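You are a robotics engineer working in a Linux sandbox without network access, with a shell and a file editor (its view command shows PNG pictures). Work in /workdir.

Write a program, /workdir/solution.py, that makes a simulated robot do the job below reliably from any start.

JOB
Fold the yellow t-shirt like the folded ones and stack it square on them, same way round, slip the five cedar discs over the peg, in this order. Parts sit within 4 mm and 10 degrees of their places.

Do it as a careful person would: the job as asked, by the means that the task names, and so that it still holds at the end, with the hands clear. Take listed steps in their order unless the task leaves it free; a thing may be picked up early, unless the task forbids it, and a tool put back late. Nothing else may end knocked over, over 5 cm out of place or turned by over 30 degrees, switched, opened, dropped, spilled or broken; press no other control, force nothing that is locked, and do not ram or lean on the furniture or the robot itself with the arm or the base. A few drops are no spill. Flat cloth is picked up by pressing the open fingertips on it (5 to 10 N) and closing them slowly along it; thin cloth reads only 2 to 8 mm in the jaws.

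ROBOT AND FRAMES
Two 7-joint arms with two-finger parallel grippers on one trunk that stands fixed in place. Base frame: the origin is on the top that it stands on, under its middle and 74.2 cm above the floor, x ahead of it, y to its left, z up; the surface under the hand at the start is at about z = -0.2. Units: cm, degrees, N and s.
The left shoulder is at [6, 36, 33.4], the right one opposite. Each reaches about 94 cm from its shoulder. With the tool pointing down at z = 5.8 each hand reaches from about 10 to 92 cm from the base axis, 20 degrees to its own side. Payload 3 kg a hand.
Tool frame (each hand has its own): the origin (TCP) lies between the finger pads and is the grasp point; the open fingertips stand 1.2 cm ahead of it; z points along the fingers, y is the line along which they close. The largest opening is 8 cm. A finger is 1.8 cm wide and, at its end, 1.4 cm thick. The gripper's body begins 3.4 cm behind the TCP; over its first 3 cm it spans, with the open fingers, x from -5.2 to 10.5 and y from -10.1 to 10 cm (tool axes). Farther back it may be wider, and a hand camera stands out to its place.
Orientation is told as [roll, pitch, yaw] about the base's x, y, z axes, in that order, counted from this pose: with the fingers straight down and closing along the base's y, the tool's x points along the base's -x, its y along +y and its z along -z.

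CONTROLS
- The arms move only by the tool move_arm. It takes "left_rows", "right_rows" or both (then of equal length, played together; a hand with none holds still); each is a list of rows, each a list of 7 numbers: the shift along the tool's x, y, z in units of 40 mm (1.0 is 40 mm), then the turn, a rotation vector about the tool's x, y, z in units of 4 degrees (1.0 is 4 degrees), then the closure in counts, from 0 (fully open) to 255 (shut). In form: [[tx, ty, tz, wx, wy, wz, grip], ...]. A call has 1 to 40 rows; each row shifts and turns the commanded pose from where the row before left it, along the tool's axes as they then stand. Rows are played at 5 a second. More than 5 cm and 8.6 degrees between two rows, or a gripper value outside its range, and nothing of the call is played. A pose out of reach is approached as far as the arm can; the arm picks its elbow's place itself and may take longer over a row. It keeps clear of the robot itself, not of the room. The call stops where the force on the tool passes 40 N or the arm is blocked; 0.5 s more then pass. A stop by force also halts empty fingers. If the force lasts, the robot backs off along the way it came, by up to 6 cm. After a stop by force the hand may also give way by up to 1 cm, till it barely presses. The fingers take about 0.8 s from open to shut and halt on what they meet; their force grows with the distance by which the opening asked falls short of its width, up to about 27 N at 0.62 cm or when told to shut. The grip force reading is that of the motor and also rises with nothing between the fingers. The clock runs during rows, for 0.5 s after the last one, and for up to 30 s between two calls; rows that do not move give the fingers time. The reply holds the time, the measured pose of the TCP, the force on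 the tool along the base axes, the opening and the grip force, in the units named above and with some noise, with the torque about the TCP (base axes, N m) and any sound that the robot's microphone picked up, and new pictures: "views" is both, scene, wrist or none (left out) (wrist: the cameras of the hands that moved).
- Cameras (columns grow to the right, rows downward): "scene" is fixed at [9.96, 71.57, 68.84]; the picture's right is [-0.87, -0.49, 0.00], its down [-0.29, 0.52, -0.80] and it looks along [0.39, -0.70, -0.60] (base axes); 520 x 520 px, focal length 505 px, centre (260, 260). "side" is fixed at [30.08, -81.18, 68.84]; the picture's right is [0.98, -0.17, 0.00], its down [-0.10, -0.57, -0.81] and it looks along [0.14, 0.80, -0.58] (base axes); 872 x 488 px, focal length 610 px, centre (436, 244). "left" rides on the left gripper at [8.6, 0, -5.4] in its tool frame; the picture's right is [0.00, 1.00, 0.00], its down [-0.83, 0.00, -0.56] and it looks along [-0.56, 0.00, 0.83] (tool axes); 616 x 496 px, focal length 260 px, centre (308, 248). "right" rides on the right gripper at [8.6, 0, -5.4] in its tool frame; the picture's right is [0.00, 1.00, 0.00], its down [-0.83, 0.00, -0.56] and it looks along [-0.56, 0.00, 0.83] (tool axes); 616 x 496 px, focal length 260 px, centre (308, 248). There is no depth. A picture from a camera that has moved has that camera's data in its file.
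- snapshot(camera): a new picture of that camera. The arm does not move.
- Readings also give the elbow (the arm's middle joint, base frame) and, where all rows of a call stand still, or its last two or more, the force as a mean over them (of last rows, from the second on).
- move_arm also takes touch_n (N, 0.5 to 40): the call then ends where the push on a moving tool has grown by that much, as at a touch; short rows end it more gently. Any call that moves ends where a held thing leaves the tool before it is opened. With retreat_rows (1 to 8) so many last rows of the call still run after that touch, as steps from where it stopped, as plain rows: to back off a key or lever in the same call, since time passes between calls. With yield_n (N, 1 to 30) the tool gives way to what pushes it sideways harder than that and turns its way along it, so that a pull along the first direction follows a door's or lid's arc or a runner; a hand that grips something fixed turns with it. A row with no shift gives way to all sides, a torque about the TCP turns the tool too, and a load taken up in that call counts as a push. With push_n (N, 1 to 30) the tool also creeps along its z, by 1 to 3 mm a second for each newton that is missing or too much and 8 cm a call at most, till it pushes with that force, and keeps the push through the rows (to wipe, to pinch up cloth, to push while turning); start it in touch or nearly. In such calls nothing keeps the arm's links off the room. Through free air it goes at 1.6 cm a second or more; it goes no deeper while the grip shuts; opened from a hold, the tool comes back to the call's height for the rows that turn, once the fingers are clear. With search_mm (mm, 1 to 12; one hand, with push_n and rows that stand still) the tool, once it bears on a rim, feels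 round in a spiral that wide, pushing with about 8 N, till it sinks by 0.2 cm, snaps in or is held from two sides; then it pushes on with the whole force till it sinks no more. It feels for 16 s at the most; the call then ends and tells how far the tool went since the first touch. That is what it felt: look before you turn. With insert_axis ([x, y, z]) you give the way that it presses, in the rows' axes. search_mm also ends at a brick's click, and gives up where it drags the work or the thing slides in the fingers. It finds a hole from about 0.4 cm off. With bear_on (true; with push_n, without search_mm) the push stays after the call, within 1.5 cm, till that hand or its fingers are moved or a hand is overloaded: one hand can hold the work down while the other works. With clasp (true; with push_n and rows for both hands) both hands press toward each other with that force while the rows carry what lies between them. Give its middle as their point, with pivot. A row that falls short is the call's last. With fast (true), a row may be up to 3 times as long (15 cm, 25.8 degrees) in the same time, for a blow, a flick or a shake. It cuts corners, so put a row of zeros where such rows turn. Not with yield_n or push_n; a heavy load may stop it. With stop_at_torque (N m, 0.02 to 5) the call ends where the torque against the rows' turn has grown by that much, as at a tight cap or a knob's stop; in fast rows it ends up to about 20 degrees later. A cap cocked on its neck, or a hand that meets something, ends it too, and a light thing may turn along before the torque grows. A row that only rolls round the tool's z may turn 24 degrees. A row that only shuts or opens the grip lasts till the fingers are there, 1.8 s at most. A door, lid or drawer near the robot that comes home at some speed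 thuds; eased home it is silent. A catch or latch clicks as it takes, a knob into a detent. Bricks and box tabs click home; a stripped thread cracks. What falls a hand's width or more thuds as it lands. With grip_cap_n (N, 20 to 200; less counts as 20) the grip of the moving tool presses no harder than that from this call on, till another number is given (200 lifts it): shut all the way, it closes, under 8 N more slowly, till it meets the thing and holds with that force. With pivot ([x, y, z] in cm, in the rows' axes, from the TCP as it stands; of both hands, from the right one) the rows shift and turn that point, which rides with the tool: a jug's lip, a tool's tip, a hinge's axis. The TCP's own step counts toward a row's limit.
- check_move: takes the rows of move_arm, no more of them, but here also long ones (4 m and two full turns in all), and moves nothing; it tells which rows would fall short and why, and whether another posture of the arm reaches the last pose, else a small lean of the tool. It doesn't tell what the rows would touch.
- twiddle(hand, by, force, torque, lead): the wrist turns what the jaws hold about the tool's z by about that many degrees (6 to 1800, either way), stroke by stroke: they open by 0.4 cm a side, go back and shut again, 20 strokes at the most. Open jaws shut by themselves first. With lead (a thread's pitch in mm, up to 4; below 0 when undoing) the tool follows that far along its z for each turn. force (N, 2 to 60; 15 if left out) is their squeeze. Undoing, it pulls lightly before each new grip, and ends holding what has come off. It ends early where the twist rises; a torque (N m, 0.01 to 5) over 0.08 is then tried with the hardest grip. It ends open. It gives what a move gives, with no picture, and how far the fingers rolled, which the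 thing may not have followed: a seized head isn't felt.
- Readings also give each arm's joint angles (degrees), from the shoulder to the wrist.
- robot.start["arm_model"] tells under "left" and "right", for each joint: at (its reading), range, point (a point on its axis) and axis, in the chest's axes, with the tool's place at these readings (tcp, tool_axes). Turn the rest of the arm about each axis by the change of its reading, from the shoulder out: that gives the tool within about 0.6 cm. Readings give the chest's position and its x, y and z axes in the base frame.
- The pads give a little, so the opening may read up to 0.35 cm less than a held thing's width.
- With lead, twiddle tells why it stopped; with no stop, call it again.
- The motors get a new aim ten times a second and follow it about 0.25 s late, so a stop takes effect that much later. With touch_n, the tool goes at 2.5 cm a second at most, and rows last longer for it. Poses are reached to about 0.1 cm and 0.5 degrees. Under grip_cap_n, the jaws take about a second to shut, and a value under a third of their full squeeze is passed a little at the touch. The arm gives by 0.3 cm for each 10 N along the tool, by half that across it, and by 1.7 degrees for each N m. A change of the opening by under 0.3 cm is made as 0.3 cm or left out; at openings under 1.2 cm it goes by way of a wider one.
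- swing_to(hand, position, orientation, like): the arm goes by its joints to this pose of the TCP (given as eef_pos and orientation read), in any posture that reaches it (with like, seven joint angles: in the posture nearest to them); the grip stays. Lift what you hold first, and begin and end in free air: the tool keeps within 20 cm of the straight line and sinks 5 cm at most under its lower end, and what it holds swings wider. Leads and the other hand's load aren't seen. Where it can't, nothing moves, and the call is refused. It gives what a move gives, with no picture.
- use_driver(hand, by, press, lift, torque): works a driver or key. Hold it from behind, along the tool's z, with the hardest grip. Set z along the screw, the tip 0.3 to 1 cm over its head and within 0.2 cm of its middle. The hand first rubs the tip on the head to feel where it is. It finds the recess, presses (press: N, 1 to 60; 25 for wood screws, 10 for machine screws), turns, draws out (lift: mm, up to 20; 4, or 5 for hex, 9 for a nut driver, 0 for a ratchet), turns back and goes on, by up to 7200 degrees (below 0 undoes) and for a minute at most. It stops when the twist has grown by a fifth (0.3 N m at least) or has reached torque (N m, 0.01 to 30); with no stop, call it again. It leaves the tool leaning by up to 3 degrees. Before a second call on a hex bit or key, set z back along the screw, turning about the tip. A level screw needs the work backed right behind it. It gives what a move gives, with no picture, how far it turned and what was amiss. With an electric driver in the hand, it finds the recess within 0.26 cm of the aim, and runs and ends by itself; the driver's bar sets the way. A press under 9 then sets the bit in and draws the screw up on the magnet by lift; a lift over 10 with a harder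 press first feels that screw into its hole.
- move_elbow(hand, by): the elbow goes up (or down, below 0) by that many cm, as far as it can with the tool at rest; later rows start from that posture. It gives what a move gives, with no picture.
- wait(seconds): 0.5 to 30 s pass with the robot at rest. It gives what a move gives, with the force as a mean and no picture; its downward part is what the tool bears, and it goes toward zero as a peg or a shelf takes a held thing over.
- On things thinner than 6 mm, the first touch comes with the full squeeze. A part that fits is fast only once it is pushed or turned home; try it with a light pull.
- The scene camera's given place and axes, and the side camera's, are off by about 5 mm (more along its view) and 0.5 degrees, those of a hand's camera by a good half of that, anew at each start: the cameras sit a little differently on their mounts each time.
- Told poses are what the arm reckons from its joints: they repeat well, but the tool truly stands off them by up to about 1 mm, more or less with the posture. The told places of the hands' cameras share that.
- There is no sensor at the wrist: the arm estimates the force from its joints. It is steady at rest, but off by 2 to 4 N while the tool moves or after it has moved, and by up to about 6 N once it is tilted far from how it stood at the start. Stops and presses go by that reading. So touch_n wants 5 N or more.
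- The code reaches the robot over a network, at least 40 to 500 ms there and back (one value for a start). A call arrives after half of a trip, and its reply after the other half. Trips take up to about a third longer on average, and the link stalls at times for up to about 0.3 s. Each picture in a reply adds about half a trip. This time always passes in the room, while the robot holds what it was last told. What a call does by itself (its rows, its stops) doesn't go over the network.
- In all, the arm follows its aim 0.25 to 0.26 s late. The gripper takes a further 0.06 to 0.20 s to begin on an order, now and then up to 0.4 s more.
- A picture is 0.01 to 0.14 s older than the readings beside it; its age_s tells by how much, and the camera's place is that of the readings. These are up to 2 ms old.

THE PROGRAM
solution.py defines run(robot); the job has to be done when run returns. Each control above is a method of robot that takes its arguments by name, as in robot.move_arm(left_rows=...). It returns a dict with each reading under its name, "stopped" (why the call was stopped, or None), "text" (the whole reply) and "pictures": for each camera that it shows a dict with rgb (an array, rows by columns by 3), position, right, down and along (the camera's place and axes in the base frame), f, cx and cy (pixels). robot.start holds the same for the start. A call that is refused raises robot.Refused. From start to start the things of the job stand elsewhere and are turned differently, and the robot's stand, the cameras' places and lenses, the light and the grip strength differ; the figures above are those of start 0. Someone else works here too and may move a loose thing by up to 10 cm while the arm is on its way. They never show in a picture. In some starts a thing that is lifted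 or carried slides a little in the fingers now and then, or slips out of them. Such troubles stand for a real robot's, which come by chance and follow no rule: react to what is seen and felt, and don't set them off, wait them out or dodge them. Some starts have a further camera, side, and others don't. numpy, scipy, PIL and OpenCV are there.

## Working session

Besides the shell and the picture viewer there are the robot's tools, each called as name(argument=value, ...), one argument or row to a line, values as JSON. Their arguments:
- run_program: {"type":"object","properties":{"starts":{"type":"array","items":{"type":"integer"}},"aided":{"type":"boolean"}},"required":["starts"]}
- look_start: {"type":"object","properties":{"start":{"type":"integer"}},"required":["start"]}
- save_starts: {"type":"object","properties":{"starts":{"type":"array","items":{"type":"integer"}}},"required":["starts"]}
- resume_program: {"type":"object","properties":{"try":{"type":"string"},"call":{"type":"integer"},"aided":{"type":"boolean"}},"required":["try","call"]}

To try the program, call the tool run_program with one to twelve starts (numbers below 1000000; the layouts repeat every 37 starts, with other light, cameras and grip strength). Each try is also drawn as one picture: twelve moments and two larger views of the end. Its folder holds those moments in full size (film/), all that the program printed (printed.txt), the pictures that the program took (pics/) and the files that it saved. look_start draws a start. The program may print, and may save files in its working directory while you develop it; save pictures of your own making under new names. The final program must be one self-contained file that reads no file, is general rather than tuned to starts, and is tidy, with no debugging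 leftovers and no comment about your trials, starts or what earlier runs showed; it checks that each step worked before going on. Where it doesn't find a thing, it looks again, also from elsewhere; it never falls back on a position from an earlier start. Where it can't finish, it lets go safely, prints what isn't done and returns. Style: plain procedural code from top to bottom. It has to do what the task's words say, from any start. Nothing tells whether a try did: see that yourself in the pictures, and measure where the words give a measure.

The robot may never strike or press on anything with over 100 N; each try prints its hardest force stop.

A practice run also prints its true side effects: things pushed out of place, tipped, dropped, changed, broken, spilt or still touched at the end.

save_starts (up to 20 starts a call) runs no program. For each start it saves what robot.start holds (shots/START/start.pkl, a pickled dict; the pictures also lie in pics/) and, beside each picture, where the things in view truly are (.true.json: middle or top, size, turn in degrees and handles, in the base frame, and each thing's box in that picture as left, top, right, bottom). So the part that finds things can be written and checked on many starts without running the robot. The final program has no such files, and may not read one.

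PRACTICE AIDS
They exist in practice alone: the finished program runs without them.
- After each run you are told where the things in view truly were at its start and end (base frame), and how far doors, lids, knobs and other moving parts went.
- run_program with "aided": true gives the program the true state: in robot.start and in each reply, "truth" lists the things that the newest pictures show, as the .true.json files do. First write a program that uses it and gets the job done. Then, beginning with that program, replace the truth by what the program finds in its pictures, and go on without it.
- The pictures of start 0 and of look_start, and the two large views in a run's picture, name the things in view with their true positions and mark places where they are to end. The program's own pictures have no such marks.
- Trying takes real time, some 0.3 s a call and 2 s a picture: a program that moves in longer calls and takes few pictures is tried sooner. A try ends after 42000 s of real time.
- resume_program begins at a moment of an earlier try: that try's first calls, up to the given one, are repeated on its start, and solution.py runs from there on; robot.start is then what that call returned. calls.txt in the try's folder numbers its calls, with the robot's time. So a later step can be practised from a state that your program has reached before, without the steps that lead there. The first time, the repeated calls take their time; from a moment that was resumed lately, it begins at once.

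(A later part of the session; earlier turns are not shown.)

```bash
cd /workdir; cat src/3_model.py src/4_plan.py
```

```text
# ---------------------------------------------------------------- how the shirt lies

SHIRT_RIM = resample(SHIRT, 1.5)
SHIRT_DEPTH = depth_in(region(SHIRT + (40, 0)))


def in_shirt(points):
    return sample(SHIRT_DEPTH, points + (40, 0))


def past_crease(lie, points):
    """A lie is [x, y, turn, crease angle, crease offset]: the flat shirt, folded once along a line, on the table."""
    return (points - (0, 21)) @ unit(lie[3]) - lie[4]


def mirrored(lie, points):
    return points - 2 * past_crease(lie, points)[..., None] * unit(lie[3])


def on_table(lie, points):
    points = np.asarray(points, float)
    return out_of(frame_at(lie[:2], lie[2]), np.where(past_crease(lie, points)[..., None] > 0, mirrored(lie, points), points))


def misfit(lie, shirt):
    rim = into(frame_at(lie[:2], lie[2]), shirt["outline"][::2])
    inside = np.minimum(np.maximum(in_shirt(rim), in_shirt(mirrored(lie, rim))), -past_crease(lie, rim) - 0.3)
    outside = np.minimum(sample(shirt["depth"], on_table(lie, SHIRT_RIM)), 0)
    dot = 0 if shirt["dot"] is None else max(0, length(on_table(lie, DOT) - shirt["dot"]) - 1.5)
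    return np.r_[inside, outside, [dot] * 8]


def refine(lie, shirt):
    for scale in (2.0, 0.7):
        lie = optimize.least_squares(misfit, lie, args=(shirt,), loss="cauchy", f_scale=scale, x_scale=[1, 1, 3, 3, 1], max_nfev=20).x
    return np.minimum(abs(misfit(lie, shirt)), 4).mean(), lie


def fit_shirt(shirt):
    """The lie that explains the shirt's outline best, and its mean error."""
    angles = np.arange(0, 360, 5)
    rays = unit(angles)
    seen = (shirt["outline"] @ rays.T).max(0)
    turned = (np.arange(len(angles)) - np.arange(len(angles))[:, None]) % len(angles)
    guesses = []
    for angle in range(0, 360, 10):
        for offset in range(0, 28, 2):
            extent = (on_table([0, 0, 0, angle, offset], SHIRT_RIM) @ rays.T).max(0)
            gaps = seen - extent[turned]
            shifts = 2 * gaps @ rays / len(angles)
            errors = abs(gaps - shifts @ rays.T).mean(1)
            for turn in np.flatnonzero((errors < np.roll(errors, 1)) & (errors <= np.roll(errors, -1)) & (errors < 2.2)):
                lie = np.r_[shifts[turn], angles[turn], angle, offset]
                guesses.append((np.minimum(abs(misfit(lie, shirt)), 4).mean(), lie))
    starts = []
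    for error, lie in sorted(guesses, key=lambda guess: guess[0]):
        if len(starts) < 10 and all(abs(wrap(lie[2:4] - other[2:4])).max() > 25 for other in starts):
            starts.append(lie)
    return min([refine(lie, shirt) for lie in starts], key=lambda fit: fit[0], default=(np.inf, None))


def face_of(lie, shirt):
    """1 if the main part of the shirt lies face up, -1 if face down, 0 if that can't be seen."""
    part = -1 if past_crease(lie, DOT) > 0 else 1
    if abs(past_crease(lie, DOT)) < 1:
        return 0
    if shirt["dot"] is not None:
        return part
    return -part if in_shirt(mirrored(lie, DOT)) < -1 else 0


def lies_single(lie, point):
    return abs(past_crease(lie, point)) < 3 or in_shirt(mirrored(lie, point)) < -1.5


def inward_from(shirt, point):
    ring = unit(np.arange(0, 360, 10))
    return unit(heading(np.clip(sample(shirt["depth"], point + 2.5 * ring) + 0.3, 0, 0.6) @ ring))


def inside_corner(shirt, corner):
    """The spot to pinch for a corner of the outline: on the bare table, and deeper after each miss."""
    aim = corner + (1.5 + world["missed"]) * inward_from(shirt, corner)
    off = length(CELLS - aim) + 5 * np.maximum(0, 2.8 - world["free"]) + 20 * (shirt["depth"] < 0.7)
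    return CELLS[np.unravel_index(np.argmin(off), off.shape)]


def tips_of(shirt):
    """Corners that stick out of the outline, sharpest first: (bluntness, where to pinch, inward direction)."""
    outline = shirt["outline"]
    blunt = sample(cv2.GaussianBlur(shirt["mask"].astype(np.float32), (0, 0), 3.0 * PX), outline)
    corners = np.flatnonzero(blunt == ndimage.minimum_filter1d(blunt, 13, mode="wrap"))
    spots = [inside_corner(shirt, outline[i]) for i in corners]
    return sorted([(blunt[i] + length(spot - outline[i]) / 50, spot, inward_from(shirt, outline[i])) for i, spot in zip(corners, spots)],
                  key=lambda tip: tip[0])


# ---------------------------------------------------------------- planning holds and lays

def span_of(spots):
    """A span is where the two hands are: [x, y, line, width, run]. The line points from the right hand to the left.

    The run is how far to the left of that line the hands start when they lay the cloth down there."""
    across = spots[..., 0, :] - spots[..., 1, :]
    x, y = np.moveaxis(spots.mean(-2), -1, 0)
    return np.stack([x, y, 90 + wrap(heading(across) - 90), length(across), 0 * x], -1)


def lay_frame(lay):
    """The frame of a laid cloth: toward the left hand, and toward the trailing end."""
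    return np.stack([lay[..., :2], unit(lay[..., 2]), unit(lay[..., 2] + 90 * np.sign(lay[..., 4]))], -2)


def move_of(start, lay, *profile, slack=0.0, twist=0.0, tuck=False):
    """A move pinches at one span and lays at another. Its profile has rows of (phase, share of the run, height).

    The phase is 0 at the pinch, 1 at the top of the lay and 2 at its end; the last row is for the opened hands.
    Up to the top, the hands keep some slack. twist is the share of a style's twist that the hands may take.
    With tuck, the wrists lean farther out than at the pinch, which keeps hanging flaps from spreading."""
    rows = np.array([(0, 0, CLEAR_Z), (0, 0, PINCH_Z), *profile])
    ticks = np.arange(2 * len(rows) - 1) / 2
    return {"start": start, "lay": lay, "slack": slack, "twist": twist, "tuck": tuck,
            "profile": np.stack([np.interp(ticks, np.arange(len(rows)), column) for column in rows.T], 1)}


def hanging_move(start, lay, drop, **options):
    """Lift the shirt clear, lower its end onto the table, and draw it out smooth."""
    return move_of(start, lay, *np.linspace((0, 0, 14), (1, 1, drop + 4), 3), (1.2, 0.92, 0.75 * drop),
                   (2, 0.12, LAY_Z + 3), (2, 0, LAY_Z), (2, -0.06, LAY_Z + 7), **options)


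def strip_width():
    return world["pile"]["size"][1] - SPREAD


def side_move(spots, inward):
    """Lift a crease back over the strip, which stays down, and lay it again so that its flap goes under."""
    start, strip = span_of(spots), strip_width()
    lay = span_of(spots + (CREASE_PINCH / 2 - 0.5) * inward[..., None, :]) + (0, 0, 0, STRETCH - 0.5, 0)
    lay[..., 4] = (strip - 2.2) * np.sign(np.sum(unit(lay[..., 2] + 90) * inward, -1))
    return move_of(start, lay, (0.3, 0.1, 6), (0.8, 0.55, strip - 3), (1, 1, strip - 0.9),
                   (2, 0.17, LAY_Z + 3), (2, 0, LAY_Z), (2, -0.15, LAY_Z + 7))


def pile_move(spots):
    """Carry the doubled strip over the peg and lay it on the pile. The opened fingers stroke the pinched loop flat."""
    start, pile, depth = span_of(spots), world["pile"]["frame"], world["pile"]["size"][0]
    lay = start * (0, 0, 0, 1, 0) + np.r_[out_of(pile, (depth / 2 - WIDE_PINCH / 2 - 1.1, 0.2)), heading(pile[2]), 0.5, depth - 1.5]
    return move_of(start, lay, *np.linspace((0, 0, depth + 6), (1, 1, depth + 12), 4), (1, 1, PILE_TOP + depth + 2),
                   (2, 0.15, PILE_TOP + LAY_Z + 3), (2, 0, PILE_TOP + LAY_Z), (2, -0.2, PILE_TOP + LAY_Z + 0.3), tuck=True)


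def hand_paths(move, style):
    """Both hands' poses along a move, with their cameras outward, and the joints to begin with."""
    phase, behind, height = move["profile"].T
    start, lay, share = move["start"][..., None, :], move["lay"][..., None, :], np.minimum(phase, 1)[:, None]
    span = (1 - share) * start + share * lay
    line, width, across = span[..., 2], span[..., 3:4] - move["slack"] * share * (phase[:, None] <= 1), unit(span[..., 2] + 90)
    width[..., 0, :] += np.clip(20 - width[..., 0, :], 0, 6)
    middle = span[..., :2] + behind[:, None] * lay[..., 4:] * unit(lay[..., 2] + 90)
    blend = np.maximum(0, 1 - abs(phase - np.arange(3)[:, None]))
    paths, joints = {}, {}
    for hand, outward, own in zip(HANDS, (line, line + 180), np.split(style, 2, -1)):
        camera = outward + move["twist"] * (own[..., 6:7] + own[..., 7:] * share[:, 0])
        aside, ahead = own[..., 1:4], own[..., 4:6] + (0, BOW)
        if move["tuck"]:
            aside, ahead = aside[..., :1] + (0, 1, 1) * (TUCK + aside / 3), own[..., 4:6]
        lean = (aside @ blend)[..., None] * unit(camera) - (ahead @ blend[1:])[..., None] * np.sign(lay[..., 4:]) * across
        paths[hand] = place(hand, middle + width / 2 * unit(outward), world["table_z"] + height, camera + 180, lean)
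        joints[hand] = upright(hand, paths[hand][..., 0, :], own[..., 0])
    return paths, joints


def faults_of(move, style):
    paths, joints = hand_paths(move, style)
    poses = np.concatenate(list(paths.values()), -2)
    fingers = [poses[..., :2] + 2.9 * unit(poses[..., 3] + turn) for turn in (90, -90)]
    footing = np.minimum(sample(world["bare"], fingers), sample(world["on_table"], fingers) + 1).min(0)
    odd = np.broadcast_to((style - STYLE[0]) / STYLE[3], footing.shape[:-1] + STYLE[0].shape)
    aloft = np.interp(poses[..., 2] - world["table_z"], (PINCH_Z, LAY_Z, PILE_TOP + LAY_Z), (-2, 0.9, 3))
    return np.concatenate([rehearse(paths, joints), cramped(np.maximum(footing, aloft)), odd], -1)


def improved(faults, x, low, high):
    """Lower the sum of the squared faults by damped Gauss-Newton steps. Gives that sum and the parameters."""
    scale = (high - low) / 10
    for _ in range(12):
        now, *nudged = faults(x + np.vstack([0 * x, 0.05 * np.diag(scale)]))
        slopes = (np.array(nudged) - now) / 0.05
        slopes[np.where(slopes @ now > 0, x <= low, x >= high)] = 0
        steps = [np.linalg.solve(slopes @ slopes.T + damping * np.eye(len(x)), slopes @ now) for damping in np.geomspace(0.05, 5000, 12)]
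        tries = np.clip(x - scale * steps, low, high)
        costs = length(faults(tries)) ** 2
        x = tries[np.argmin(costs)]
        if costs.min() > 0.96 * now @ now - 0.5:
            break
    return costs.min(), x


def best_of(faults, guesses, low, high):
    """Improve the best few guesses that differ, until one is good enough."""
    costs, best = length(faults(guesses)), (np.inf, None)
    for enough in (5, 12, 25, 50, np.inf):
        guess = guesses[np.argmin(costs)]
        costs[length((guesses - guess) / (high - low + 1)) < 0.15] = np.inf
        best = min(best, improved(faults, guess, low, high), key=lambda found: found[0])
        if best[0] < enough:
            break
    return best


def styles():
    """A spread of styles to start from."""
    picks = np.random.default_rng(0).uniform(STYLE[1], STYLE[2], (120, STYLE.shape[1]))
    return STYLE[0] + np.linspace(0, 1, len(picks))[:, None] * (picks - STYLE[0])


def with_style(move):
    cost, style = best_of(lambda style: faults_of(move, style), styles(), *STYLE[1:3])
    return dict(move, style=style, cost=cost)


def pinch_cost(spots):
    """Roughly how hard it is to pinch at pairs of points (left, right)."""
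    span = span_of(spots)[..., None, :]
    leans = np.kron(list(itertools.product((-25, 0), repeat=2)), np.eye(STYLE.shape[1] // 2)[1])
    return (length(faults_of(move_of(span, span), STYLE[0] + leans)) ** 2).min(-1)


def plan_pinch(hold, spots):
    return with_style(move_of(span_of(spots), span_of(spots), twist=hold[0] != "crease"))


def off_bare_table(points):
    room = np.minimum(sample(world["bare"], points), sample(world["on_table"], points) - 1)
    return np.maximum(0, 1.5 - room) * np.sqrt(10 / points.shape[-2])


def placements(shape, width, runs, count):
    """A spread of lays that leave a shape on the bare table."""
    x, y, line = np.random.default_rng(0).uniform((-18, -16, 15), (12, 18, 165), (4000, 3)).T
    lays = np.c_[out_of(world["work"], np.c_[x, y]), line, np.full_like(x, width), np.resize(runs, len(x))]
    lays[:, :2] = out_of(lay_frame(lays), -(shape.min(0) + shape.max(0)) / 2)
    costs = length(off_bare_table(out_of(lay_frame(lays), shape))) ** 2
    return lays[costs < costs.min() + 30][:count]


def held_points(hold):
    """A hold is (step, side, order). These are the points of the flat shirt that the left and the right hand hold."""
    step, side, order = hold
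    u = strip_width() / 2
    points = {"crease": [(u, np.interp(u, *HALF_SHIRT[[6, 5]].T) - 1.3), (u, 1.3)], "edge": [SEAM, HEM],
              "diagonal": [SLEEVE * (-1, 1), HEM], "sleeves": [SLEEVE * (-1, 1), SLEEVE]}[step]
    return np.array(points)[::order] * (side, 1)


def cross_ends():
    """Where the left and the right hand lift the strip, from its middle. After a miss, that is nearer its sides."""
    return np.array([(side * (5.1 + 0.5 * world["missed"]), -0.6) for side in (1, -1)])


def holds_after(hold):
    """The holds that the shirt offers when it has been laid down from this one."""
    step, side, order = hold
    if step == "crease":
        return [None]
    offered = {"edge": [("crease", -side), ("crease", side), ("edge", -side), ("diagonal", side)],
               "diagonal": [("edge", side), ("sleeves", 1)], "sleeves": [("diagonal", side), ("diagonal", -side)]}[step]
    return [(*kind, way) for kind in offered for way in (order, -order)]


def hanging(held, points):
    """Where points of the shirt hang below two held ones: along their line, and down from it."""
    along, down = np.moveaxis(into(frame_at(held.mean(0), heading(held[0] - held[1])), points), -1, 0)
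    return np.stack([along, abs(down) - 1], -1)


def later_moves(hold, following, frames):
    """What comes after laying the shirt down in these frames: the next pinch, or the last two folds."""
    def landed(points):
        return out_of(frames, hanging(held_points(hold), points))

    if following:
        return [move_of(*[span_of(landed(held_points(following)))] * 2, twist=0.3 * (following[0] != "crease"))]
    return [side_move(landed(held_points(hold) * (-1, 1)), -frames[..., 2, :]),
            pile_move(landed(cross_ends() + (0, SHIRT_LENGTH / 2)) - (0, 2))]


def plan_lay(hold, following, begun=None):
    """The move that lays the shirt down from a hold so that the following one can be taken, face up if that is a crease.

    begun is the planned pinch. Without it, only the way down from the top is judged."""
    held = held_points(hold)
    shape, flat = hanging(held, SHIRT_RIM[::2]), length(held[0] - held[1])
    pinched = flat + 2 * (hold[0] == "crease") if begun is None else begun["start"][3]
    drop, width = shape[:, 1].max() + 1, max(flat, pinched) + STRETCH
    slack = min(width - pinched + 1, np.inf if hold[0] == "sleeves" else 7)
    ways = [1, -1] if following and following[0] != "crease" else [np.sign(unit(heading(held[0] - held[1]) + 90) @ (DOT - held[0]))]

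    def move_to(lay):
        move = hanging_move(lay if begun is None else begun["start"], lay, drop, slack=slack, twist=hold[0] != "crease")
        return dict(move, profile=move["profile"][move["profile"][:, 0] >= (begun is None)])

    def faults(x):
        frames, run = lay_frame(x[:, :5]), abs(x[:, 4:5])
        moves = [move_to(x[:, :5])] + later_moves(hold, following, frames)
        line = np.linspace((-0.5, 0), (0.5, 0), 7)
        ends = np.hstack([out_of(frames, width * line), out_of(frames, min(width, 36) * line) + run[..., None] * frames[:, 2:]])
        return np.hstack([off_bare_table(out_of(frames, shape)), np.maximum(0, 2 - sample(world["bare"], ends)), (run - drop - 4) / 2.5]
                         + [faults_of(move, style) for move, style in zip(moves, np.split(x[:, 5:], len(moves), 1))])

    plans, own, (usual, low, high, _) = [], slice(5, 5 + STYLE.shape[1]), np.tile(STYLE, 2 if following else 3)
    for way in sorted(ways):
        lays = placements(shape, width, way * (drop + np.array([4, -2])), 240)
        runs = sorted(way * np.array([0.75 * drop + 2, drop + 6]))
        guesses = np.c_[lays, np.tile(usual, (len(lays), 1))]
        if begun is not None:
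            guesses[:, own] = begun["style"]
        plans.append(best_of(faults, guesses, np.r_[-20, -90, 0, width, runs[0], low], np.r_[100, 40, 180, width, runs[1], high]))
        if plans[0][0] < 15:
            break
    cost, x = min(plans, key=lambda plan: plan[0])
    return dict(move_to(x[:5]), style=x[own], cost=cost)


def cost_from(hold, limit):
    """The cost of the cheapest chain of moves from a hold to the pile, or limit if none is cheaper."""
    if hold is None:
        return 0
    best = limit
    for following in holds_after(hold) if limit > MOVE_COST * (STEPS.index(hold[0]) + 1) else []:
        left = best - MOVE_COST - 8
        rest = cost_from(following, left)
        if rest < left:
            if (hold, following) not in world["lay_costs"]:
                world["lay_costs"][hold, following] = plan_lay(hold, following)["cost"]
            best = min(best, MOVE_COST + rest + world["lay_costs"][hold, following])
    return best


def too_costly():
    """The cost from which a plan isn't worth trying. It is higher where even the last folds are cramped."""
    return 8 * MOVE_COST + min(cost_from(("crease", side, order), np.inf) for side in (1, -1) for order in (1, -1))


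def wariness(hand, spot):
    """A cost for the times that a hand has gone for this spot in vain."""
    return 15 * sum(other == hand and length(q[:2] - spot) < 5 for other, q in world["tried"]) ** 2


def best_move(offers):
    """The first move of the cheapest chain to the pile. An offer is a cost, a hold and where to pinch for it."""
    best, limit = None, too_costly()
    offers = [(cost + sum(map(wariness, HANDS, spots)), hold, plan_pinch(hold, spots)) for cost, hold, spots in offers]
    for cost, hold, begun in sorted(offers, key=lambda offer: offer[0] + MOVE_COST * STEPS.index(offer[1][0]) + offer[2]["cost"]):
        for following in holds_after(hold):
            left = limit - cost - begun["cost"] - 5
            rest = cost_from(following, left)
            if rest < left:
                move = plan_lay(hold, following, begun)
                if cost + move["cost"] + rest < limit:
                    best, limit = dict(move, hold=hold), cost + move["cost"] + rest
    return best


def pinch_spot(shirt, lie, point):
    """Where to pinch a corner of the shirt, with room for the fingers, and how far that is from where it should be."""
    ring = unit(np.arange(0, 360, 10))
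    expected, within = on_table(lie, [point, point + unit(heading((in_shirt(point + 2.5 * ring) > 0) @ ring))])
    found = shirt["outline"][np.argmin(length(shirt["outline"] - (expected + 4 * (expected - within))))]
    spot = inside_corner(shirt, found)
    return np.r_[spot, max(length(found - expected), length(spot - found) - 1.5 - world["missed"])]


def crease_spots(shirt, lie, ends):
    """Where to pinch the two ends of a crease, and how far that is from where they should be."""
    steps, spots = np.arange(-4, 8, 0.2), []
    for end in ends:
        line = on_table(lie, end + steps[:, None] * unit(heading(ends.mean(0) - end)))
        first = np.argmax((sample(shirt["depth"], line) > 1.2 + world["missed"] / 2) & (sample(world["free"], line) > 2.4))
        spots.append(np.r_[line[first], abs(steps[first])])
    return np.array(spots)


def holds_on(shirt, lie):
    """The holds that the shirt offers in this lie."""
    face, offers = face_of(lie, shirt), []
    for step, side, order in itertools.product(STEPS, (1, -1), (1, -1)):
        held = held_points((step, side, order))
        if step == "crease" and (face != 1 or past_crease(lie, held).max() > -3) or step == "sleeves" and side < 0:
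            continue
        spots = crease_spots(shirt, lie, held) if step == "crease" else np.array([pinch_spot(shirt, lie, point) for point in held])
        misses = spots[:, 2] / np.where(abs(held[:, 0]) == SLEEVE[0], 2.2, 1)
        if misses.max() < 3.9 and all(lies_single(lie, point) for point in held):
            cost = 4 * sum(np.maximum(0, misses - 1) ** 2)
            offers += [(cost + 20 * (up > face), (step, side * up, order), spots[:, :2]) for up in ([face] if face else [1, -1])]
    return offers


def holds_by_tips(shirt):
    """Where the shirt's lie isn't known, two far-apart corners are taken to be the ends of its sleeves."""
    pairs = [(60 * (blunt_a + blunt_b) + 50 - length(a - b), np.array([a, b]))
             for (blunt_a, a, _), (blunt_b, b, _) in itertools.permutations(tips_of(shirt)[:6], 2) if length(a - b) > 33]
    return [(cost, ("sleeves", 1, 1), spots) for cost, spots in sorted(pairs, key=lambda found: found[0])[:6]]


def plan_trail(hand):
    """Stops along which one hand trails the hanging shirt out, so that both its ends can be pinched."""
    shape = np.array([[-24, 0], [-10, 5], [-10, -5], [5, 9], [5, -9], [22, 6], [22, -6]]) * np.sign(MID_YAW[hand])
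    lays = placements(shape, 0, [48, 48, 40, 30, 15], 500)
    frames, run, yaw = lay_frame(lays), lays[:, 4:], lays[:, 2] + 180 * (hand == "left")
    lifted = raised(pose(hand), max(0, world["table_z"] + 30 - pose(hand)[2]))
    high, low = (place(hand, frames[:, 0] + along * unit(yaw), world["table_z"] + height, yaw, -10 * unit(yaw))
                 for along, height in ((run - 22, 53), (-22, LAY_Z)))
    paths = np.hstack([np.linspace(lifted, high, 6, axis=1), np.linspace(high, low, 5, axis=1)])
    faults = rehearse({hand: paths}, {hand: np.array(reading(hand, "joint angles"))})
    costs = length(np.hstack([faults, off_bare_table(out_of(frames, shape)), np.sqrt(2 * (48 - run))])) ** 2
    costs += sum(pinch_cost(out_of(frames, [(22, aside), (-22, aside)])) for aside in (-5, 5)) / 2
    return [{hand: q} for q in paths[np.argmin(costs), [0, 5, -1]]]
```

```bash
cd /workdir; cat src/5_shirt.py; cat /tmp/t11.py; cat /tmp/t9.py; cat /tmp/t7.py; cat /tmp/t2.py
```

```text
# ---------------------------------------------------------------- handling the shirt

def has_cloth(hand):
    return world["gap"][hand] == 0 and reading(hand, "finger_gap") > 0.08


def pinch(stop, width):
    """Press the open fingertips on the cloth and close them slowly. True if every hand has the layers that it should.

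    After too thin a pinch, the fingers spread the cloth out again and try a wider one."""
    for opening in np.minimum(width + np.array([0, 1.3]), 7.9):
        if not go({hand: raised(q, 3) for hand, q in stop.items()}, speed=18, gap=opening):
            return False
        go({hand: raised(q, length(q[4:]) / 80 - 0.35) for hand, q in stop.items()}, speed=2.4, touch_n=9)
        closing = list(np.linspace(opening, 0, int(opening / 0.75) + 1))
        grip(stop, [opening] * 2 + closing + [0], push_n=6.5)
        if min(reading(hand, "finger_force") for hand in stop) < 15:
            grip(stop, [0] * 3)
        if min(reading(hand, "finger_gap") for hand in stop) > LEAST_GAP[width]:
            world["missed"] = 0
            return True
        grip(stop, closing[::-1])
    world["missed"] = world["missed"] % 3 + 1
    return False


def stops_of(move):
    """The stops of a move: from over its pinch, by way of the pinch, which is the third, to its end."""
    return [dict(zip(HANDS, poses)) for poses in zip(*hand_paths(move, move["style"])[0].values())]


def take_hold(move, width):
    """Bring the arms over a move's pinch in the rehearsed postures, and pinch. True if both hands have cloth."""
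    above, _, stop = stops_of(move)[:3]
    world["tried"] += stop.items()
    bring(above, move["style"].reshape(2, -1)[:, 0])
    return all(length(pose(hand) - q) < 9 for hand, q in above.items()) and pinch(stop, width)


def carry(*stops, **options):
    return go(*stops, **options) and all(map(has_cloth, stops[0]))


def trail_out(hand):
    """Let the shirt hang from one hand, then trail it out along the table."""
    other = HANDS[hand == "left"]
    look_from({other: rest_pose(other)})
    stops = plan_trail(hand)
    if carry(*stops[:2], speed=30, turn=60) or has_cloth(hand):
        go(stops[2])
        world["tried"].clear()
    let_go([hand], 3)


def give_up_hold():
    """After a hold went wrong, get the shirt back onto the table and the hands off it."""
    holding = [hand for hand in HANDS if has_cloth(hand)]
    high = holding and pose(holding[-1])[2] > world["table_z"] + 6
    keep = holding[-1:] if high else []
    others = [hand for hand in HANDS if hand not in keep and world["gap"][hand] < 8]
    if others:
        let_go(others, 4)
    if keep:
        trail_out(keep[0])


def lay_down(stops, speed):
    """Carry the cloth through these stops, and let go of it for the last one."""
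    if not (all(map(has_cloth, HANDS)) and carry(*stops[:-2], speed=speed)):
        return give_up_hold()
    grip(HANDS, [2.8])
    go(stops[-1], speed=10)
    world["tried"].clear()
    return True


def lift_and_lay(move):
    """Pinch two points, let the shirt hang taut between them, and lay it down as planned."""
    lay, top = move["lay"], np.argmax(move["profile"][:, 0] > 1)
    width = CREASE_PINCH if move["hold"][0] == "crease" else CORNER_PINCH
    if not (take_hold(move, width) and carry(*stops_of(move)[3:top], speed=28, turn=55)):
        return give_up_hold()
    spread = np.r_[(move["slack"] + 0.6) / 2 * unit(lay[2]), 0, 0, 0, 0]
    go({"left": pose("left") + spread, "right": pose("right") - spread}, speed=1.6, touch_n=5)
    lay[3] = length(pose("left")[:2] - pose("right")[:2]) - 0.6
    return lay_down(stops_of(move)[top:], 22)


def lift_by_a_tip(tips, height=0.0):
    """Pinch the best of these corners, which lie at this height, and trail the shirt out by it."""
    turn, lean = (g.ravel() for g in np.meshgrid((0, 180, 30, -30, 60, -60), (0, 15, -15)))
    choices = []
    for (blunt, point, inward), hand in itertools.product(tips, HANDS):
        yaw = heading(inward) + turn
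        poses = place(hand, point, world["table_z"] + height + PINCH_Z, yaw, -lean[:, None] * unit(yaw))
        paths = np.linspace(raised(poses, CLEAR_Z), poses, 3, axis=1)
        costs = length(rehearse({hand: paths}, {hand: upright(hand, paths[:, 0])})) ** 2 + abs(turn) % 170 / 12 + abs(lean) / 10
        choices.append((costs.min() + 100 * blunt + 20 * (hand == "left") + wariness(hand, point), hand, poses[np.argmin(costs)]))
    if not choices:
        return False
    hand, q = min(choices, key=lambda choice: choice[0])[1:]
    world["tried"].append((hand, q))
    if hand == "left":
        look_from({"right": rest_pose("right")})
    if not (swing(hand, raised(q, CLEAR_Z)) and pinch({hand: q}, CORNER_PINCH)):
        return give_up_hold()
    trail_out(hand)
    return True


def next_move(shirt, done):
    """The best move with both hands, if there is one. After three creases that led nowhere, it starts over at the sleeves."""
    error, lie = fit_shirt(shirt)
    offers = holds_on(shirt, lie) if error < 0.75 else []
    move = best_move([(cost + MOVE_COST * done[-4:-1].count(hold[0]), hold, spots) for cost, hold, spots in offers
                      if world["creases"] < 3 or hold[0] == "sleeves"])
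    return best_move(holds_by_tips(shirt)) if move is None and done[-2:] != ["sleeves", "sleeves"] else move


def fold_first_side():
    """Open the shirt out, hold by hold, until it lies face up with one side folded under. Gives its lie."""
    done = []
    while world["moves_left"] > 0:
        world["moves_left"] -= 1
        shirt = look_at_shirt()
        if shirt is None:
            return None
        on_pile = CELLS[np.minimum(shirt["depth"], depth_in(world["pile"]["mask"])) > 2.8]
        if len(on_pile):
            lift_by_a_tip([(0, min(on_pile, key=sum), world["pile"]["frame"][2])], PILE_TOP + 0.4)
            continue
        move = next_move(shirt, done)
        done.append(move["hold"][0] if move else "trail")
        world["creases"] = 0 if done[-1] in ("trail", "sleeves") else world["creases"] + (done[-1] == "crease")
        if move is None:
            lift_by_a_tip(tips_of(shirt))
        elif lift_and_lay(move) and done[-1] == "crease":
            held = held_points(move["hold"])
            turn = move["lay"][2] - heading(held[0] - held[1])
            origin = out_of(frame_at(out_of(lay_frame(move["lay"]), (0, -1)), turn), -held.mean(0))
            return np.r_[origin, turn, 90 - 90 * move["hold"][1], abs(held[0, 0])]
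    return None


def fold_second_side(lie):
    """Check the first fold, then lift the other side at its crease and lay it so that its flap goes under."""
    shirt = look_at_shirt()
    if shirt is None:
        return None
    side = -np.sign(unit(lie[3])[0])
    error, lie = refine(lie, shirt)
    ends = held_points(("crease", side, 1))
    narrow = past_crease(lie, ends * (-1, 1))
    if error > 0.9 or abs(narrow).max() > 2.5:
        return None
    spots = crease_spots(shirt, lie, ends + np.outer(narrow, (0.7 * side, 0)))[:, :2]
    move = min([with_style(side_move(spots[::order], -side * unit(lie[2]))) for order in (1, -1)], key=lambda plan: plan["cost"])
    if not take_hold(move, CREASE_PINCH):
        return give_up_hold()
    return lie[2] if lay_down(stops_of(move)[3:], 16) else None


def sides_of(outline, stations):
    """The least and the greatest x of an outline at these values of y."""
    near = [outline[np.argsort(abs(outline[:, 1] - y))[:8], 0] for y in stations]
    return np.min(near, 1), np.max(near, 1)


def strip_frame(shirt, turn):
    """The middle of the strip and the way to its collar, or None if it isn't straight, even and face up."""
    box, size = box_of(shirt["outline"], turn)
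    stations = np.linspace(-0.4, 0.35, 9) * size[1]
    low, high = sides_of(into(box, shirt["outline"]), stations)
    slope, middle = np.polyfit(stations, (low + high) / 2, 1)
    strip = frame_at(out_of(box, (middle, 0)), heading(box[1]) - np.degrees(slope))
    excess = high - low - strip_width()
    even = -2.4 < excess.min() and excess.max() < 3 and abs(np.median(excess)) < 1.8 and abs(size[1] - SHIRT_LENGTH - 1.5) < 4
    return strip if even and shirt["dot"] is not None and all(abs(into(strip, shirt["dot"]) - (0, 10)) < (2.2, 4)) else None


def pat_flat(stop):
    """From where they let go of the fold, the hands pat their way toward the collar, then part."""
    along, across = world["pile"]["frame"][1:]
    steps = [(4, 0, 4)] + [(-back, 0, up) for back in (3, 7.5, 12) for up in (4, 0, -0.2, 4)] + [(-10, 6, 12)]
    go(*[{hand: stop[hand] + np.r_[x * along + side * y * across, z, 0, 0, 0] for hand, side in zip(HANDS, (1, -1))}
         for x, y, z in steps], speed=8)


def stack_on_pile(turn):
    """Check the strip, lift it across its middle, and lay it on the pile with the hem half underneath."""
    look_at_pile()
    shirt = look_at_shirt()
    strip = shirt and strip_frame(shirt, turn)
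    if strip is None:
        return None
    move = with_style(pile_move(out_of(strip, cross_ends())))
    stops = stops_of(move)
    if not (move["cost"] < too_costly() and take_hold(move, WIDE_PINCH) and carry(*stops[3:-8])):
        return give_up_hold()
    if not lay_down(stops[-8:], 14):
        return None
    pat_flat(stops[-3])
    return True


def fault_on_pile():
    """Look at the shirt on the pile. Gives by how many cm it is worst out of square, in itself and with the others."""
    shirt, pile = find_shirt(over_pile(), PILE_TOP + 1.5), world["pile"]
    if shirt is None or shirt["dot"] is None:
        return np.inf
    outline = into(pile["frame"], shirt["outline"])
    edges = np.array([-outline.min(0), outline.max(0)]) - (pile["size"] + 0.7) / 2
    sides = abs(np.array(sides_of(outline[:, ::-1], np.linspace(-7, 9, 9))))
    jut = (sides.max(1) - np.median(sides, 1)).max()
    green = (-redness(shirt["rgb"]) > pile["level"]) & (shirt["rgb"][..., 1] > np.maximum(40, shirt["rgb"][..., 2]))
    uncovered = area(green & ~shirt["mask"] & (depth_in(pile["mask"]) > -5)) / pile["size"][0]
    return max(abs(edges).max(), abs(edges.sum(0)).max(), 1.6 * jut, uncovered, abs(into(pile["frame"], shirt["dot"])[1]))


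def persisting(step, argument):
    """Do a step, and again where it went for a hold in vain. Gives None if it didn't get done."""
    for _ in range(3):
        outcome = None if argument is None else step(argument)
        if outcome is not None or not world["tried"]:
            break
    return outcome


def fold_shirt():
    """Fold the shirt and stack it, beginning again where a step went wrong. Gives by how many cm it lies out of square."""
    fault, allowed = np.inf, NEAT - 0.7
    while fault > allowed and world["moves_left"] > 12 * np.isfinite(fault):
        stacked = persisting(stack_on_pile, persisting(fold_second_side, fold_first_side()))
        fault, allowed = (fault_on_pile(), min(NEAT, allowed + 0.25)) if stacked else (np.inf, allowed)
    return fault
exec(open('/tmp/t9.py').read().split("if __name__")[0])
tiles=[]
for d in sorted(glob.glob('runs/04[01]_start*')):
    txt=open(d+'/log.txt').read(); m=re.search(r'locate_peg True (\[.*?\])',txt)
    if not m: continue
    world.update(pickle.load(open(d+'/world.pkl','rb'))); peg=np.array(eval(m[1])); out=[]
    for f in sorted(glob.glob(d+'/pics/*right.png'))+sorted(glob.glob(d+'/pics/*left.png'))[2:3]:
        j=json.load(open(f[:-4]+'.json')); p=np.array(j['position'])
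        if 'left' in f or length(p[:2]-peg[:2])<2 and abs(p[2]-38)<1.5:
            pic=load(f); rgb,seen=top_view(pic,9.6)
            pale = np.log(cv2.GaussianBlur(np.maximum(2 * rgb[..., 1] - rgb[..., 2], 4), (0, 0), 0.15 * PX))
            sc=(pale - ring_of(pale, 1.6).max(0))*(seen&(rgb[..., 2] < 0.85 * rgb[..., 0])); r=length(CELLS-peg[:2])
            out.append('%s%.2f/%.2f'%('L:'*('left' in f),sc[r<2].max(),sc[(r>2.5)&(r<12)].max()))
            if d[-3:] in('442','409') and 'right' in f and len(out)<7: tiles.append(cv2.resize(cv2.getRectSubPix(np.clip(rgb[...,::-1],0,255).astype('uint8'),(110,60),tuple(map(float,((peg[:2]+(0,-3)-MAP_CORNER)*PX)[::-1]))),None,fx=2,fy=2))
    print(d[5:8],d[-3:],' '.join(out[:9]+out[-1:]))
tiles+=[0*tiles[0]]*(-len(tiles)%6); cv2.imwrite('view/peg.jpg',np.vstack([np.hstack(tiles[i:i+6]) for i in range(0,len(tiles),6)]))
import sys,re,glob,pickle,os,json,numpy as np
from PIL import Image
exec(''.join(open(f).read() for f in sorted(glob.glob('/workdir/src/*.py'))))
def load(f):
    j=json.load(open(f[:-4]+'.json')); j['rgb']=np.array(Image.open(f).convert('RGB')); return j
if __name__=='__main__':
    print(sorted(glob.glob('runs/041_start442/pics/*'))[:6]); print(open(sorted(glob.glob('runs/041_start442/pics/*right.json'))[3]).read())
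exec(open('/workdir/dev/tchain.py').read().split("\nif __name__")[0])
for s in map(int,sys.argv[1:]):
    T=synth(s); print(s,T[0].round(),round(heading(T[1]))); t=time.time()
    for hold in [('crease',1,1),('crease',-1,-1),('crease',-1,1),('crease',1,-1)]:
        m=plan_lay(hold,None); out=[]
        for mm in later_moves(hold,None,lay_frame(m['lay'])):
            mm=with_style(mm); out.append('%d %s'%(mm['cost'],why(mm)))
        held=held_points(hold); shape=hanging(held, SHIRT_RIM[::2]); P=out_of(lay_frame(m['lay']),shape)
        print(hold,round(m['cost']),m['lay'].round(),'cloth %d bare %.1f edge %.1f'%(length(off_bare_table(P))**2,sample(world['bare'],P).min(),sample(world['on_table'],P).min()),why(m),out,'%.0f'%(time.time()-t))
exec(open('/workdir/dev/tchain.py').read().split("if __name__=='__main__':\n  for s in map(int,sys.argv[1:]):\n    T=synth(s); t=time.time()\n")[0])
for s in sys.argv[1:]:
    world.update(pickle.load(open('/workdir/runs/025_start%s/world.pkl'%s,'rb'))); t=time.time()
    print('==',s,world['pile']['frame'][0].round())
    for hold in [('crease',1,1),('crease',-1,-1),('crease',-1,1)]:
        m=plan_lay(hold,None); out=[]
        for mm in later_moves(hold,None,lay_frame(m['lay'])):
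            mm=with_style(mm); out.append('%d %s'%(mm['cost'],why(mm)))
        print(hold,round(m['cost']),m['lay'].round(),why(m),out,mm['style'].round().astype(int).tolist(),'%.0f'%(time.time()-t))
```

```bash
cd /workdir; cat dev/ed.py; cat dev/tail.py; cat dev/mk.sh; cat dev/r10.py
```

```text
import glob
def rep(old,new,n=1):
    hits=[f for f in glob.glob('/workdir/src/*.py')+['/workdir/dev/tail.py'] if old in open(f).read()]
    assert hits,('NOT FOUND',old[:80])
    tot=sum(open(f).read().count(old) for f in hits); assert n is None or tot==n,('COUNT',tot,old[:80])
    for f in hits:
        s=open(f).read(); open(f,'w').write(s.replace(old,new))
def fn(name,new):
    "replace a whole top-level function"
    for f in glob.glob('/workdir/src/*.py'):
        s=open(f).read(); i=s.find('\ndef %s('%name)
        if i>=0:
            j=s.find('\n\n\n',i+1); j=len(s)-1 if j<0 else j
            open(f,'w').write(s[:i+1]+new.strip('\n')+s[j:] if new else s[:i-2]+s[j:]); return
    raise Exception('no fn '+name)


# ================================================================ DEV ONLY
import os, time, pickle, builtins, traceback
START = int(os.getcwd().split("start")[-1].split("_")[0]) if "_start" in os.getcwd() else -1
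DEV = {"n": 0, "t0": time.time(), "truth": {}, "im": None}


def log(*a):
    with open("log.txt", "a") as f:
        builtins.print("[%5.1f %4d]" % (world["reply"].get("time", 0), time.time() - DEV["t0"]), *a, file=f)


def r1(v):
    return np.round(np.asarray(v, float), 1).tolist()


def after(name):
    def deco(hook):
        inner = globals().get(name)
        def outer(*a, **k):
            out = inner(*a, **k)
            try:
                hook(out, *a, **k)
            except Exception:
                log("HOOK", traceback.format_exc())
            return out
        globals()[name] = outer
    return deco


def PXL(q):
    return np.round((np.asarray(q)[..., :2] - MAP_CORNER)[..., ::-1] * PX).astype("int32")


def flush(text=None):
    if DEV["im"] is not None:
        if text:
            DEV["text"].append(text)
        c = PXL(world["work"][0] + (0, 8))
        im = cv2.getRectSubPix(DEV["im"], (470, 320), tuple(map(float, c)))[::-1, ::-1].copy()
        for i, t in enumerate(DEV["text"]):
            cv2.putText(im, t, (3, 315 - 14 * i), 0, .45, (255, 0, 0), 1)
        cv2.imwrite("o%02d.png" % DEV["n"], im)


def picture(hand):
    r = world["robot"].snapshot(camera=hand)
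    DEV["things"] = r.get("truth", [])
    for t in DEV["things"]:
        DEV["truth"][t["name"]] = t
    return r["pictures"][hand]


_swing = swing_straight


def swing_straight(hand, q, *a):
    robot = world["robot"]
    class Spy:
        Refused = robot.Refused
        def __getattr__(self, n):
            return getattr(robot, n)
        def swing_to(self, **k):
            try:
                r = robot.swing_to(**k)
                d = np.array(r[hand + "_joint angles"]) - k["like"]
                extra = remarks(r)
                if abs(d).max() > 6 or r["stopped"] or "leant" in r["text"]:
                    log("   swung", hand[0], d.round().astype(int).tolist(), r["stopped"] or "", extra if r["stopped"] or "leant" in r["text"] else "")
                return r
            except robot.Refused as e:
                log("   REFUSED", r1(k["position"]), r1(k["orientation"]), str(e)[:170])
                raise
    world["robot"] = Spy()
    try:
        return _swing(hand, q, *a)
    finally:
        world["robot"] = robot


@after("play")
def _(out, rows, **k):
    r = world["reply"]
    extra = remarks(r)
    if extra:
        log("   remark:", extra, [reading(h, "finger_gap") for h in HANDS], [np.round(reading(h, "joint angles")).astype(int).tolist() for h in HANDS if " hand out" in r["text"] or r["stopped"] and "touch_n" not in k])


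@after("go")
def _(out, *stops, **k):
    if not out and "touch_n" not in k:
        log("   GO FAILED", {h: (r1(q), r1(pose(h)), r1(leeway(h, q)), r1(reading(h, "elbow"))) for h, q in stops[-1].items()})
    if k.get("touch_n") == 5:
        log("   stretched to %.1f of %.1f" % (length(pose("left")[:2] - pose("right")[:2]), length(stops[-1]["left"][:2] - stops[-1]["right"][:2])), [reading(h, "ft_force") for h in HANDS])


@after("pinch")
def _(out, stop, *a, **k):
    log("   pinch", out, [(h, reading(h, "finger_gap"), reading(h, "finger_force"), r1(pose(h)[2] - world["table_z"]), reading(h, "ft_force")[2]) for h in stop])


after("grip")(lambda out, hands, gaps, **k: len(gaps) > 4 and gaps[-1] == 0 and "push_n" in k and log("   closed", [reading(h, "finger_gap") for h in hands]))


@after("survey")
def _(out):
    log("survey", out, "z %.2f" % world["table_z"], r1(world["pile"]["frame"][0]), r1(heading(world["pile"]["frame"][1])), r1(world["pile"]["size"]), "work", r1(world["work"][0]), r1(heading(world["work"][1])), {k: DEV["truth"].get("folded green t-shirt", {}).get(k) for k in ("centre", "yaw")}, DEV["truth"].get("washing board", {}).get("foot_top_z"))
    pickle.dump({k: v for k, v in world.items() if k not in ("robot", "reply")}, open("world.pkl", "wb"))


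@after("find_shirt")
def _(out, pic, *a):
    if out:
        DEV["n"] += 1
        im = np.clip(out["rgb"][..., ::-1], 0, 255).astype("uint8").copy()
        im[abs(world["free"]) < .11] = (0, 255, 0)
        cv2.polylines(im, [PXL(out["outline"])], True, (0, 0, 0), 1)
        t = DEV["truth"].get("yellow t-shirt")
        if t:
            for p, c in zip(t["own_corners"] + [t["neck"]], [(0, 0, 255)] * 2 + [(0, 160, 0)] * 2 + [(0, 0, 0)]):
                cv2.circle(im, tuple(map(int, PXL(p))), 3, c, -1)
        DEV.update(im=im, text=[], shirt=out)
        pickle.dump((pic, t), open("o%02d.pkl" % DEV["n"], "wb"))
        log("look o%02d area %d" % (DEV["n"], area(out["mask"])), "whole" if out["whole"] else "CUT", t and (t["lies_open"], r1(t["top_z"] - world["table_z"])))
        flush()


@after("fit_shirt")
def _(out, shirt):
    if out[1] is not None:
        cv2.polylines(DEV["im"], [PXL(on_table(out[1], resample(SHIRT, .5)))], True, (255, 0, 0), 1)
        flush("e %.2f face %d" % (out[0], face_of(out[1], shirt)))
        log("   fit %.2f face %d" % (out[0], face_of(out[1], shirt)))


KINDS = ['Llim', 'Lreach', 'Lpole', 'Lself', 'Lbent', 'Lhand', 'Rlim', 'Rreach', 'Rpole', 'Rself', 'Rbent', 'Rhand', 'arms', 'Ltip', 'Rtip']


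def why(m):
    f = faults_of(m, m['style'])[:-16].reshape(15, -1); r = np.where(f < .85, 3 - 2 * f, (4.75 - f) / 3)
    return ' '.join('%s%.1f@%d' % (k, x.min(), x.argmin()) for k, x in zip(KINDS, r) if x.min() < 1.3)


_take_hold = take_hold


def take_hold(m, *a):
    st, L = m["start"], m["lay"]
    for sg, c in ((1, (255, 0, 255)), (-1, (255, 128, 0))):
        cv2.circle(DEV["im"], tuple(map(int, PXL(st[:2] + sg * st[3] / 2 * unit(st[2])))), 6, c, 2)
    cv2.polylines(DEV["im"], [PXL(out_of(lay_frame(L), [(L[3] / 2, abs(L[4])), (L[3] / 2, 0), (-L[3] / 2, 0)]))], False, (255, 255, 255), 1)
    h = m.get("hold")
    text = "%s cost %.0f (%d>%d) run %.0f" % ("%s%+d%s" % (h[0], h[1], "LR"[h[2] < 0]) if h else "fold", m["cost"], st[2], L[2], L[4])
    flush(text)
    log(" MOVE", text, why(m), m["style"].round().astype(int).tolist())
    pickle.dump(m, open("m%02d.pkl" % DEV["n"], "wb"))
    return _take_hold(m, *a)


@after("strip_frame")
def _(out, s, turn):
    b, size = box_of(s["outline"], turn)
    lo, hi = sides_of(into(b, s["outline"]), (-17, -9, -1, 7, 15))
    log("   STRIP", out is not None, r1(size), "widths", r1(hi - lo), "dot", s["dot"] is not None and r1(into(b if out is None else out, s["dot"])))


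for _n in ("give_up_hold", "trail_out", "fold_second_side", "stack_on_pile"):
    after(_n)(lambda out, *a, _n=_n: log("  ", _n, out))
after("locate_peg")(lambda out: log("locate_peg", out, np.round(world["peg"], 2).tolist(), {k: DEV["truth"].get("washing board", {}).get(k) for k in ("centre", "yaw", "foot_top_z")}))
after("find_peg")(lambda out, *a: log("   find_peg", out if out is None else np.round(out, 2).tolist()))


@after("find_discs")
def _(out, pic, *a):
    T = [t["centre"][:2] for t in DEV.get("things", []) if t["name"] == "cedar disc"]
    log("   discs", r1(out), "err", T and r1([length(np.array(T) - d).min() for d in out]))


after("plan_grasp")(lambda out, *a: log("plan_grasp", out and (out[0], r1(out[1]), r1(leeway(*out))), DEV.pop("short", ""), DEV.pop("why", "")))
after("touch_down")(lambda out, h, by: log("   touch", out, "z %.2f" % (pose(h)[2] - world["table_z"]), np.round(pose(h)[:2], 2).tolist(), reading(h, "ft_force"), reading(h, "finger_gap")))
after("swing")(lambda out, h, q, *a: out or log("   SWING FAILED", h, r1(q), r1(leeway(h, q)), world["reply"]["stopped"]))
after("shortfall")(lambda out, h, way: "fall short" in out and DEV.update(short=DEV.get("short", 0) + 1, why=out[:200]))
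after("lower_to_disc")(lambda out, h, *a: log("   lower %.2f" % out, a[1], r1(pose(h)), DEV.pop("short", ""), DEV.pop("why", "")))
for _n in ("fetch_disc", "grip_centred", "slip_over_peg", "thread_discs"):
    after(_n)(lambda out, *a, _n=_n: log("  ", _n, out, [reading(h, "finger_gap") for h in HANDS]))


@after("fault_on_pile")
def _(out):
    s, pile = DEV["shirt"], world["pile"]["frame"]
    f, size = box_of(s["outline"], heading(pile[1]))
    t = DEV["truth"].get("yellow t-shirt")
    o = into(f, s["outline"])
    log("FINAL widths", r1([np.ptp(o[abs(o[:, 0] - v) < 1.2, 1]) for v in (9, 4, -1, -4, -7)]))
    log("FINAL fault %.1f" % out, "at", r1(into(pile, f[0])), r1(wrap(heading(f[1]) - heading(pile[1]))), "size", r1(size), "fill %.2f" % (area(s["mask"]) / size.prod()), t and r1(t["top_z"] - world["table_z"] - 4.9), t and r1(into(pile, np.array(t["own_corners"] + [t["neck"]])[:, :2])))
    DEV["f"] = DEV.get("f", 0) + 1
    pic = pickle.load(open("o%02d.pkl" % DEV["n"], "rb"))[0]
    g = out_of(pile, np.stack(np.meshgrid(np.arange(17, -17, -.1), np.arange(15, -15, -.1), indexing="ij"), -1))
    im = np.clip(seen_at(pic, np.dstack([g, np.full(g.shape[:2], world["table_z"] + 6)]))[0], 0, 255).astype("uint8")[..., ::-1].copy()
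    cv2.rectangle(im, (150 - 94, 170 - 114), (150 + 94, 170 + 114), (255, 0, 0), 1)
    tiles = [im]
    for cam in ("scene", "side"):
        if cam in world["robot"].start["pictures"]:
            p = picture(cam)
            d = np.r_[pile[0], 5] - p["position"]; z = d @ p["along"]
            w = int(p["f"] * 36 / z)
            tiles.append(cv2.resize(cv2.getRectSubPix(np.ascontiguousarray(p["rgb"][..., ::-1]), (w, w), (float(p["cx"] + p["f"] * (d @ p["right"]) / z), float(p["cy"] + p["f"] * (d @ p["down"]) / z))), (340, 340), interpolation=cv2.INTER_CUBIC))
    cv2.imwrite("final%d.png" % DEV["f"], np.hstack(tiles))


def remarks(r):
    return [l.replace("out of reach, approached as far as the arm can", "short").split("; the commanded")[0][:150] for l in r["text"].split("\n") if not l.startswith(("left_", "right_", "chest", "time")) and "so far" not in l[:40] and "changed by as much as was asked" not in l and "joints allow a turn" not in l]
#!/bin/sh
# usage: mk.sh [extra files]   (dev build);  mk.sh final
cd /workdir
if [ "$1" = final ]; then cat src/*.py > solution.py; else cat src/*.py dev/tail.py "$@" > solution.py; fi
python3 -c "import ast;ast.parse(open('solution.py').read())" && wc -l solution.py


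after("survey")(lambda out: world.update(moves_left=26))
```

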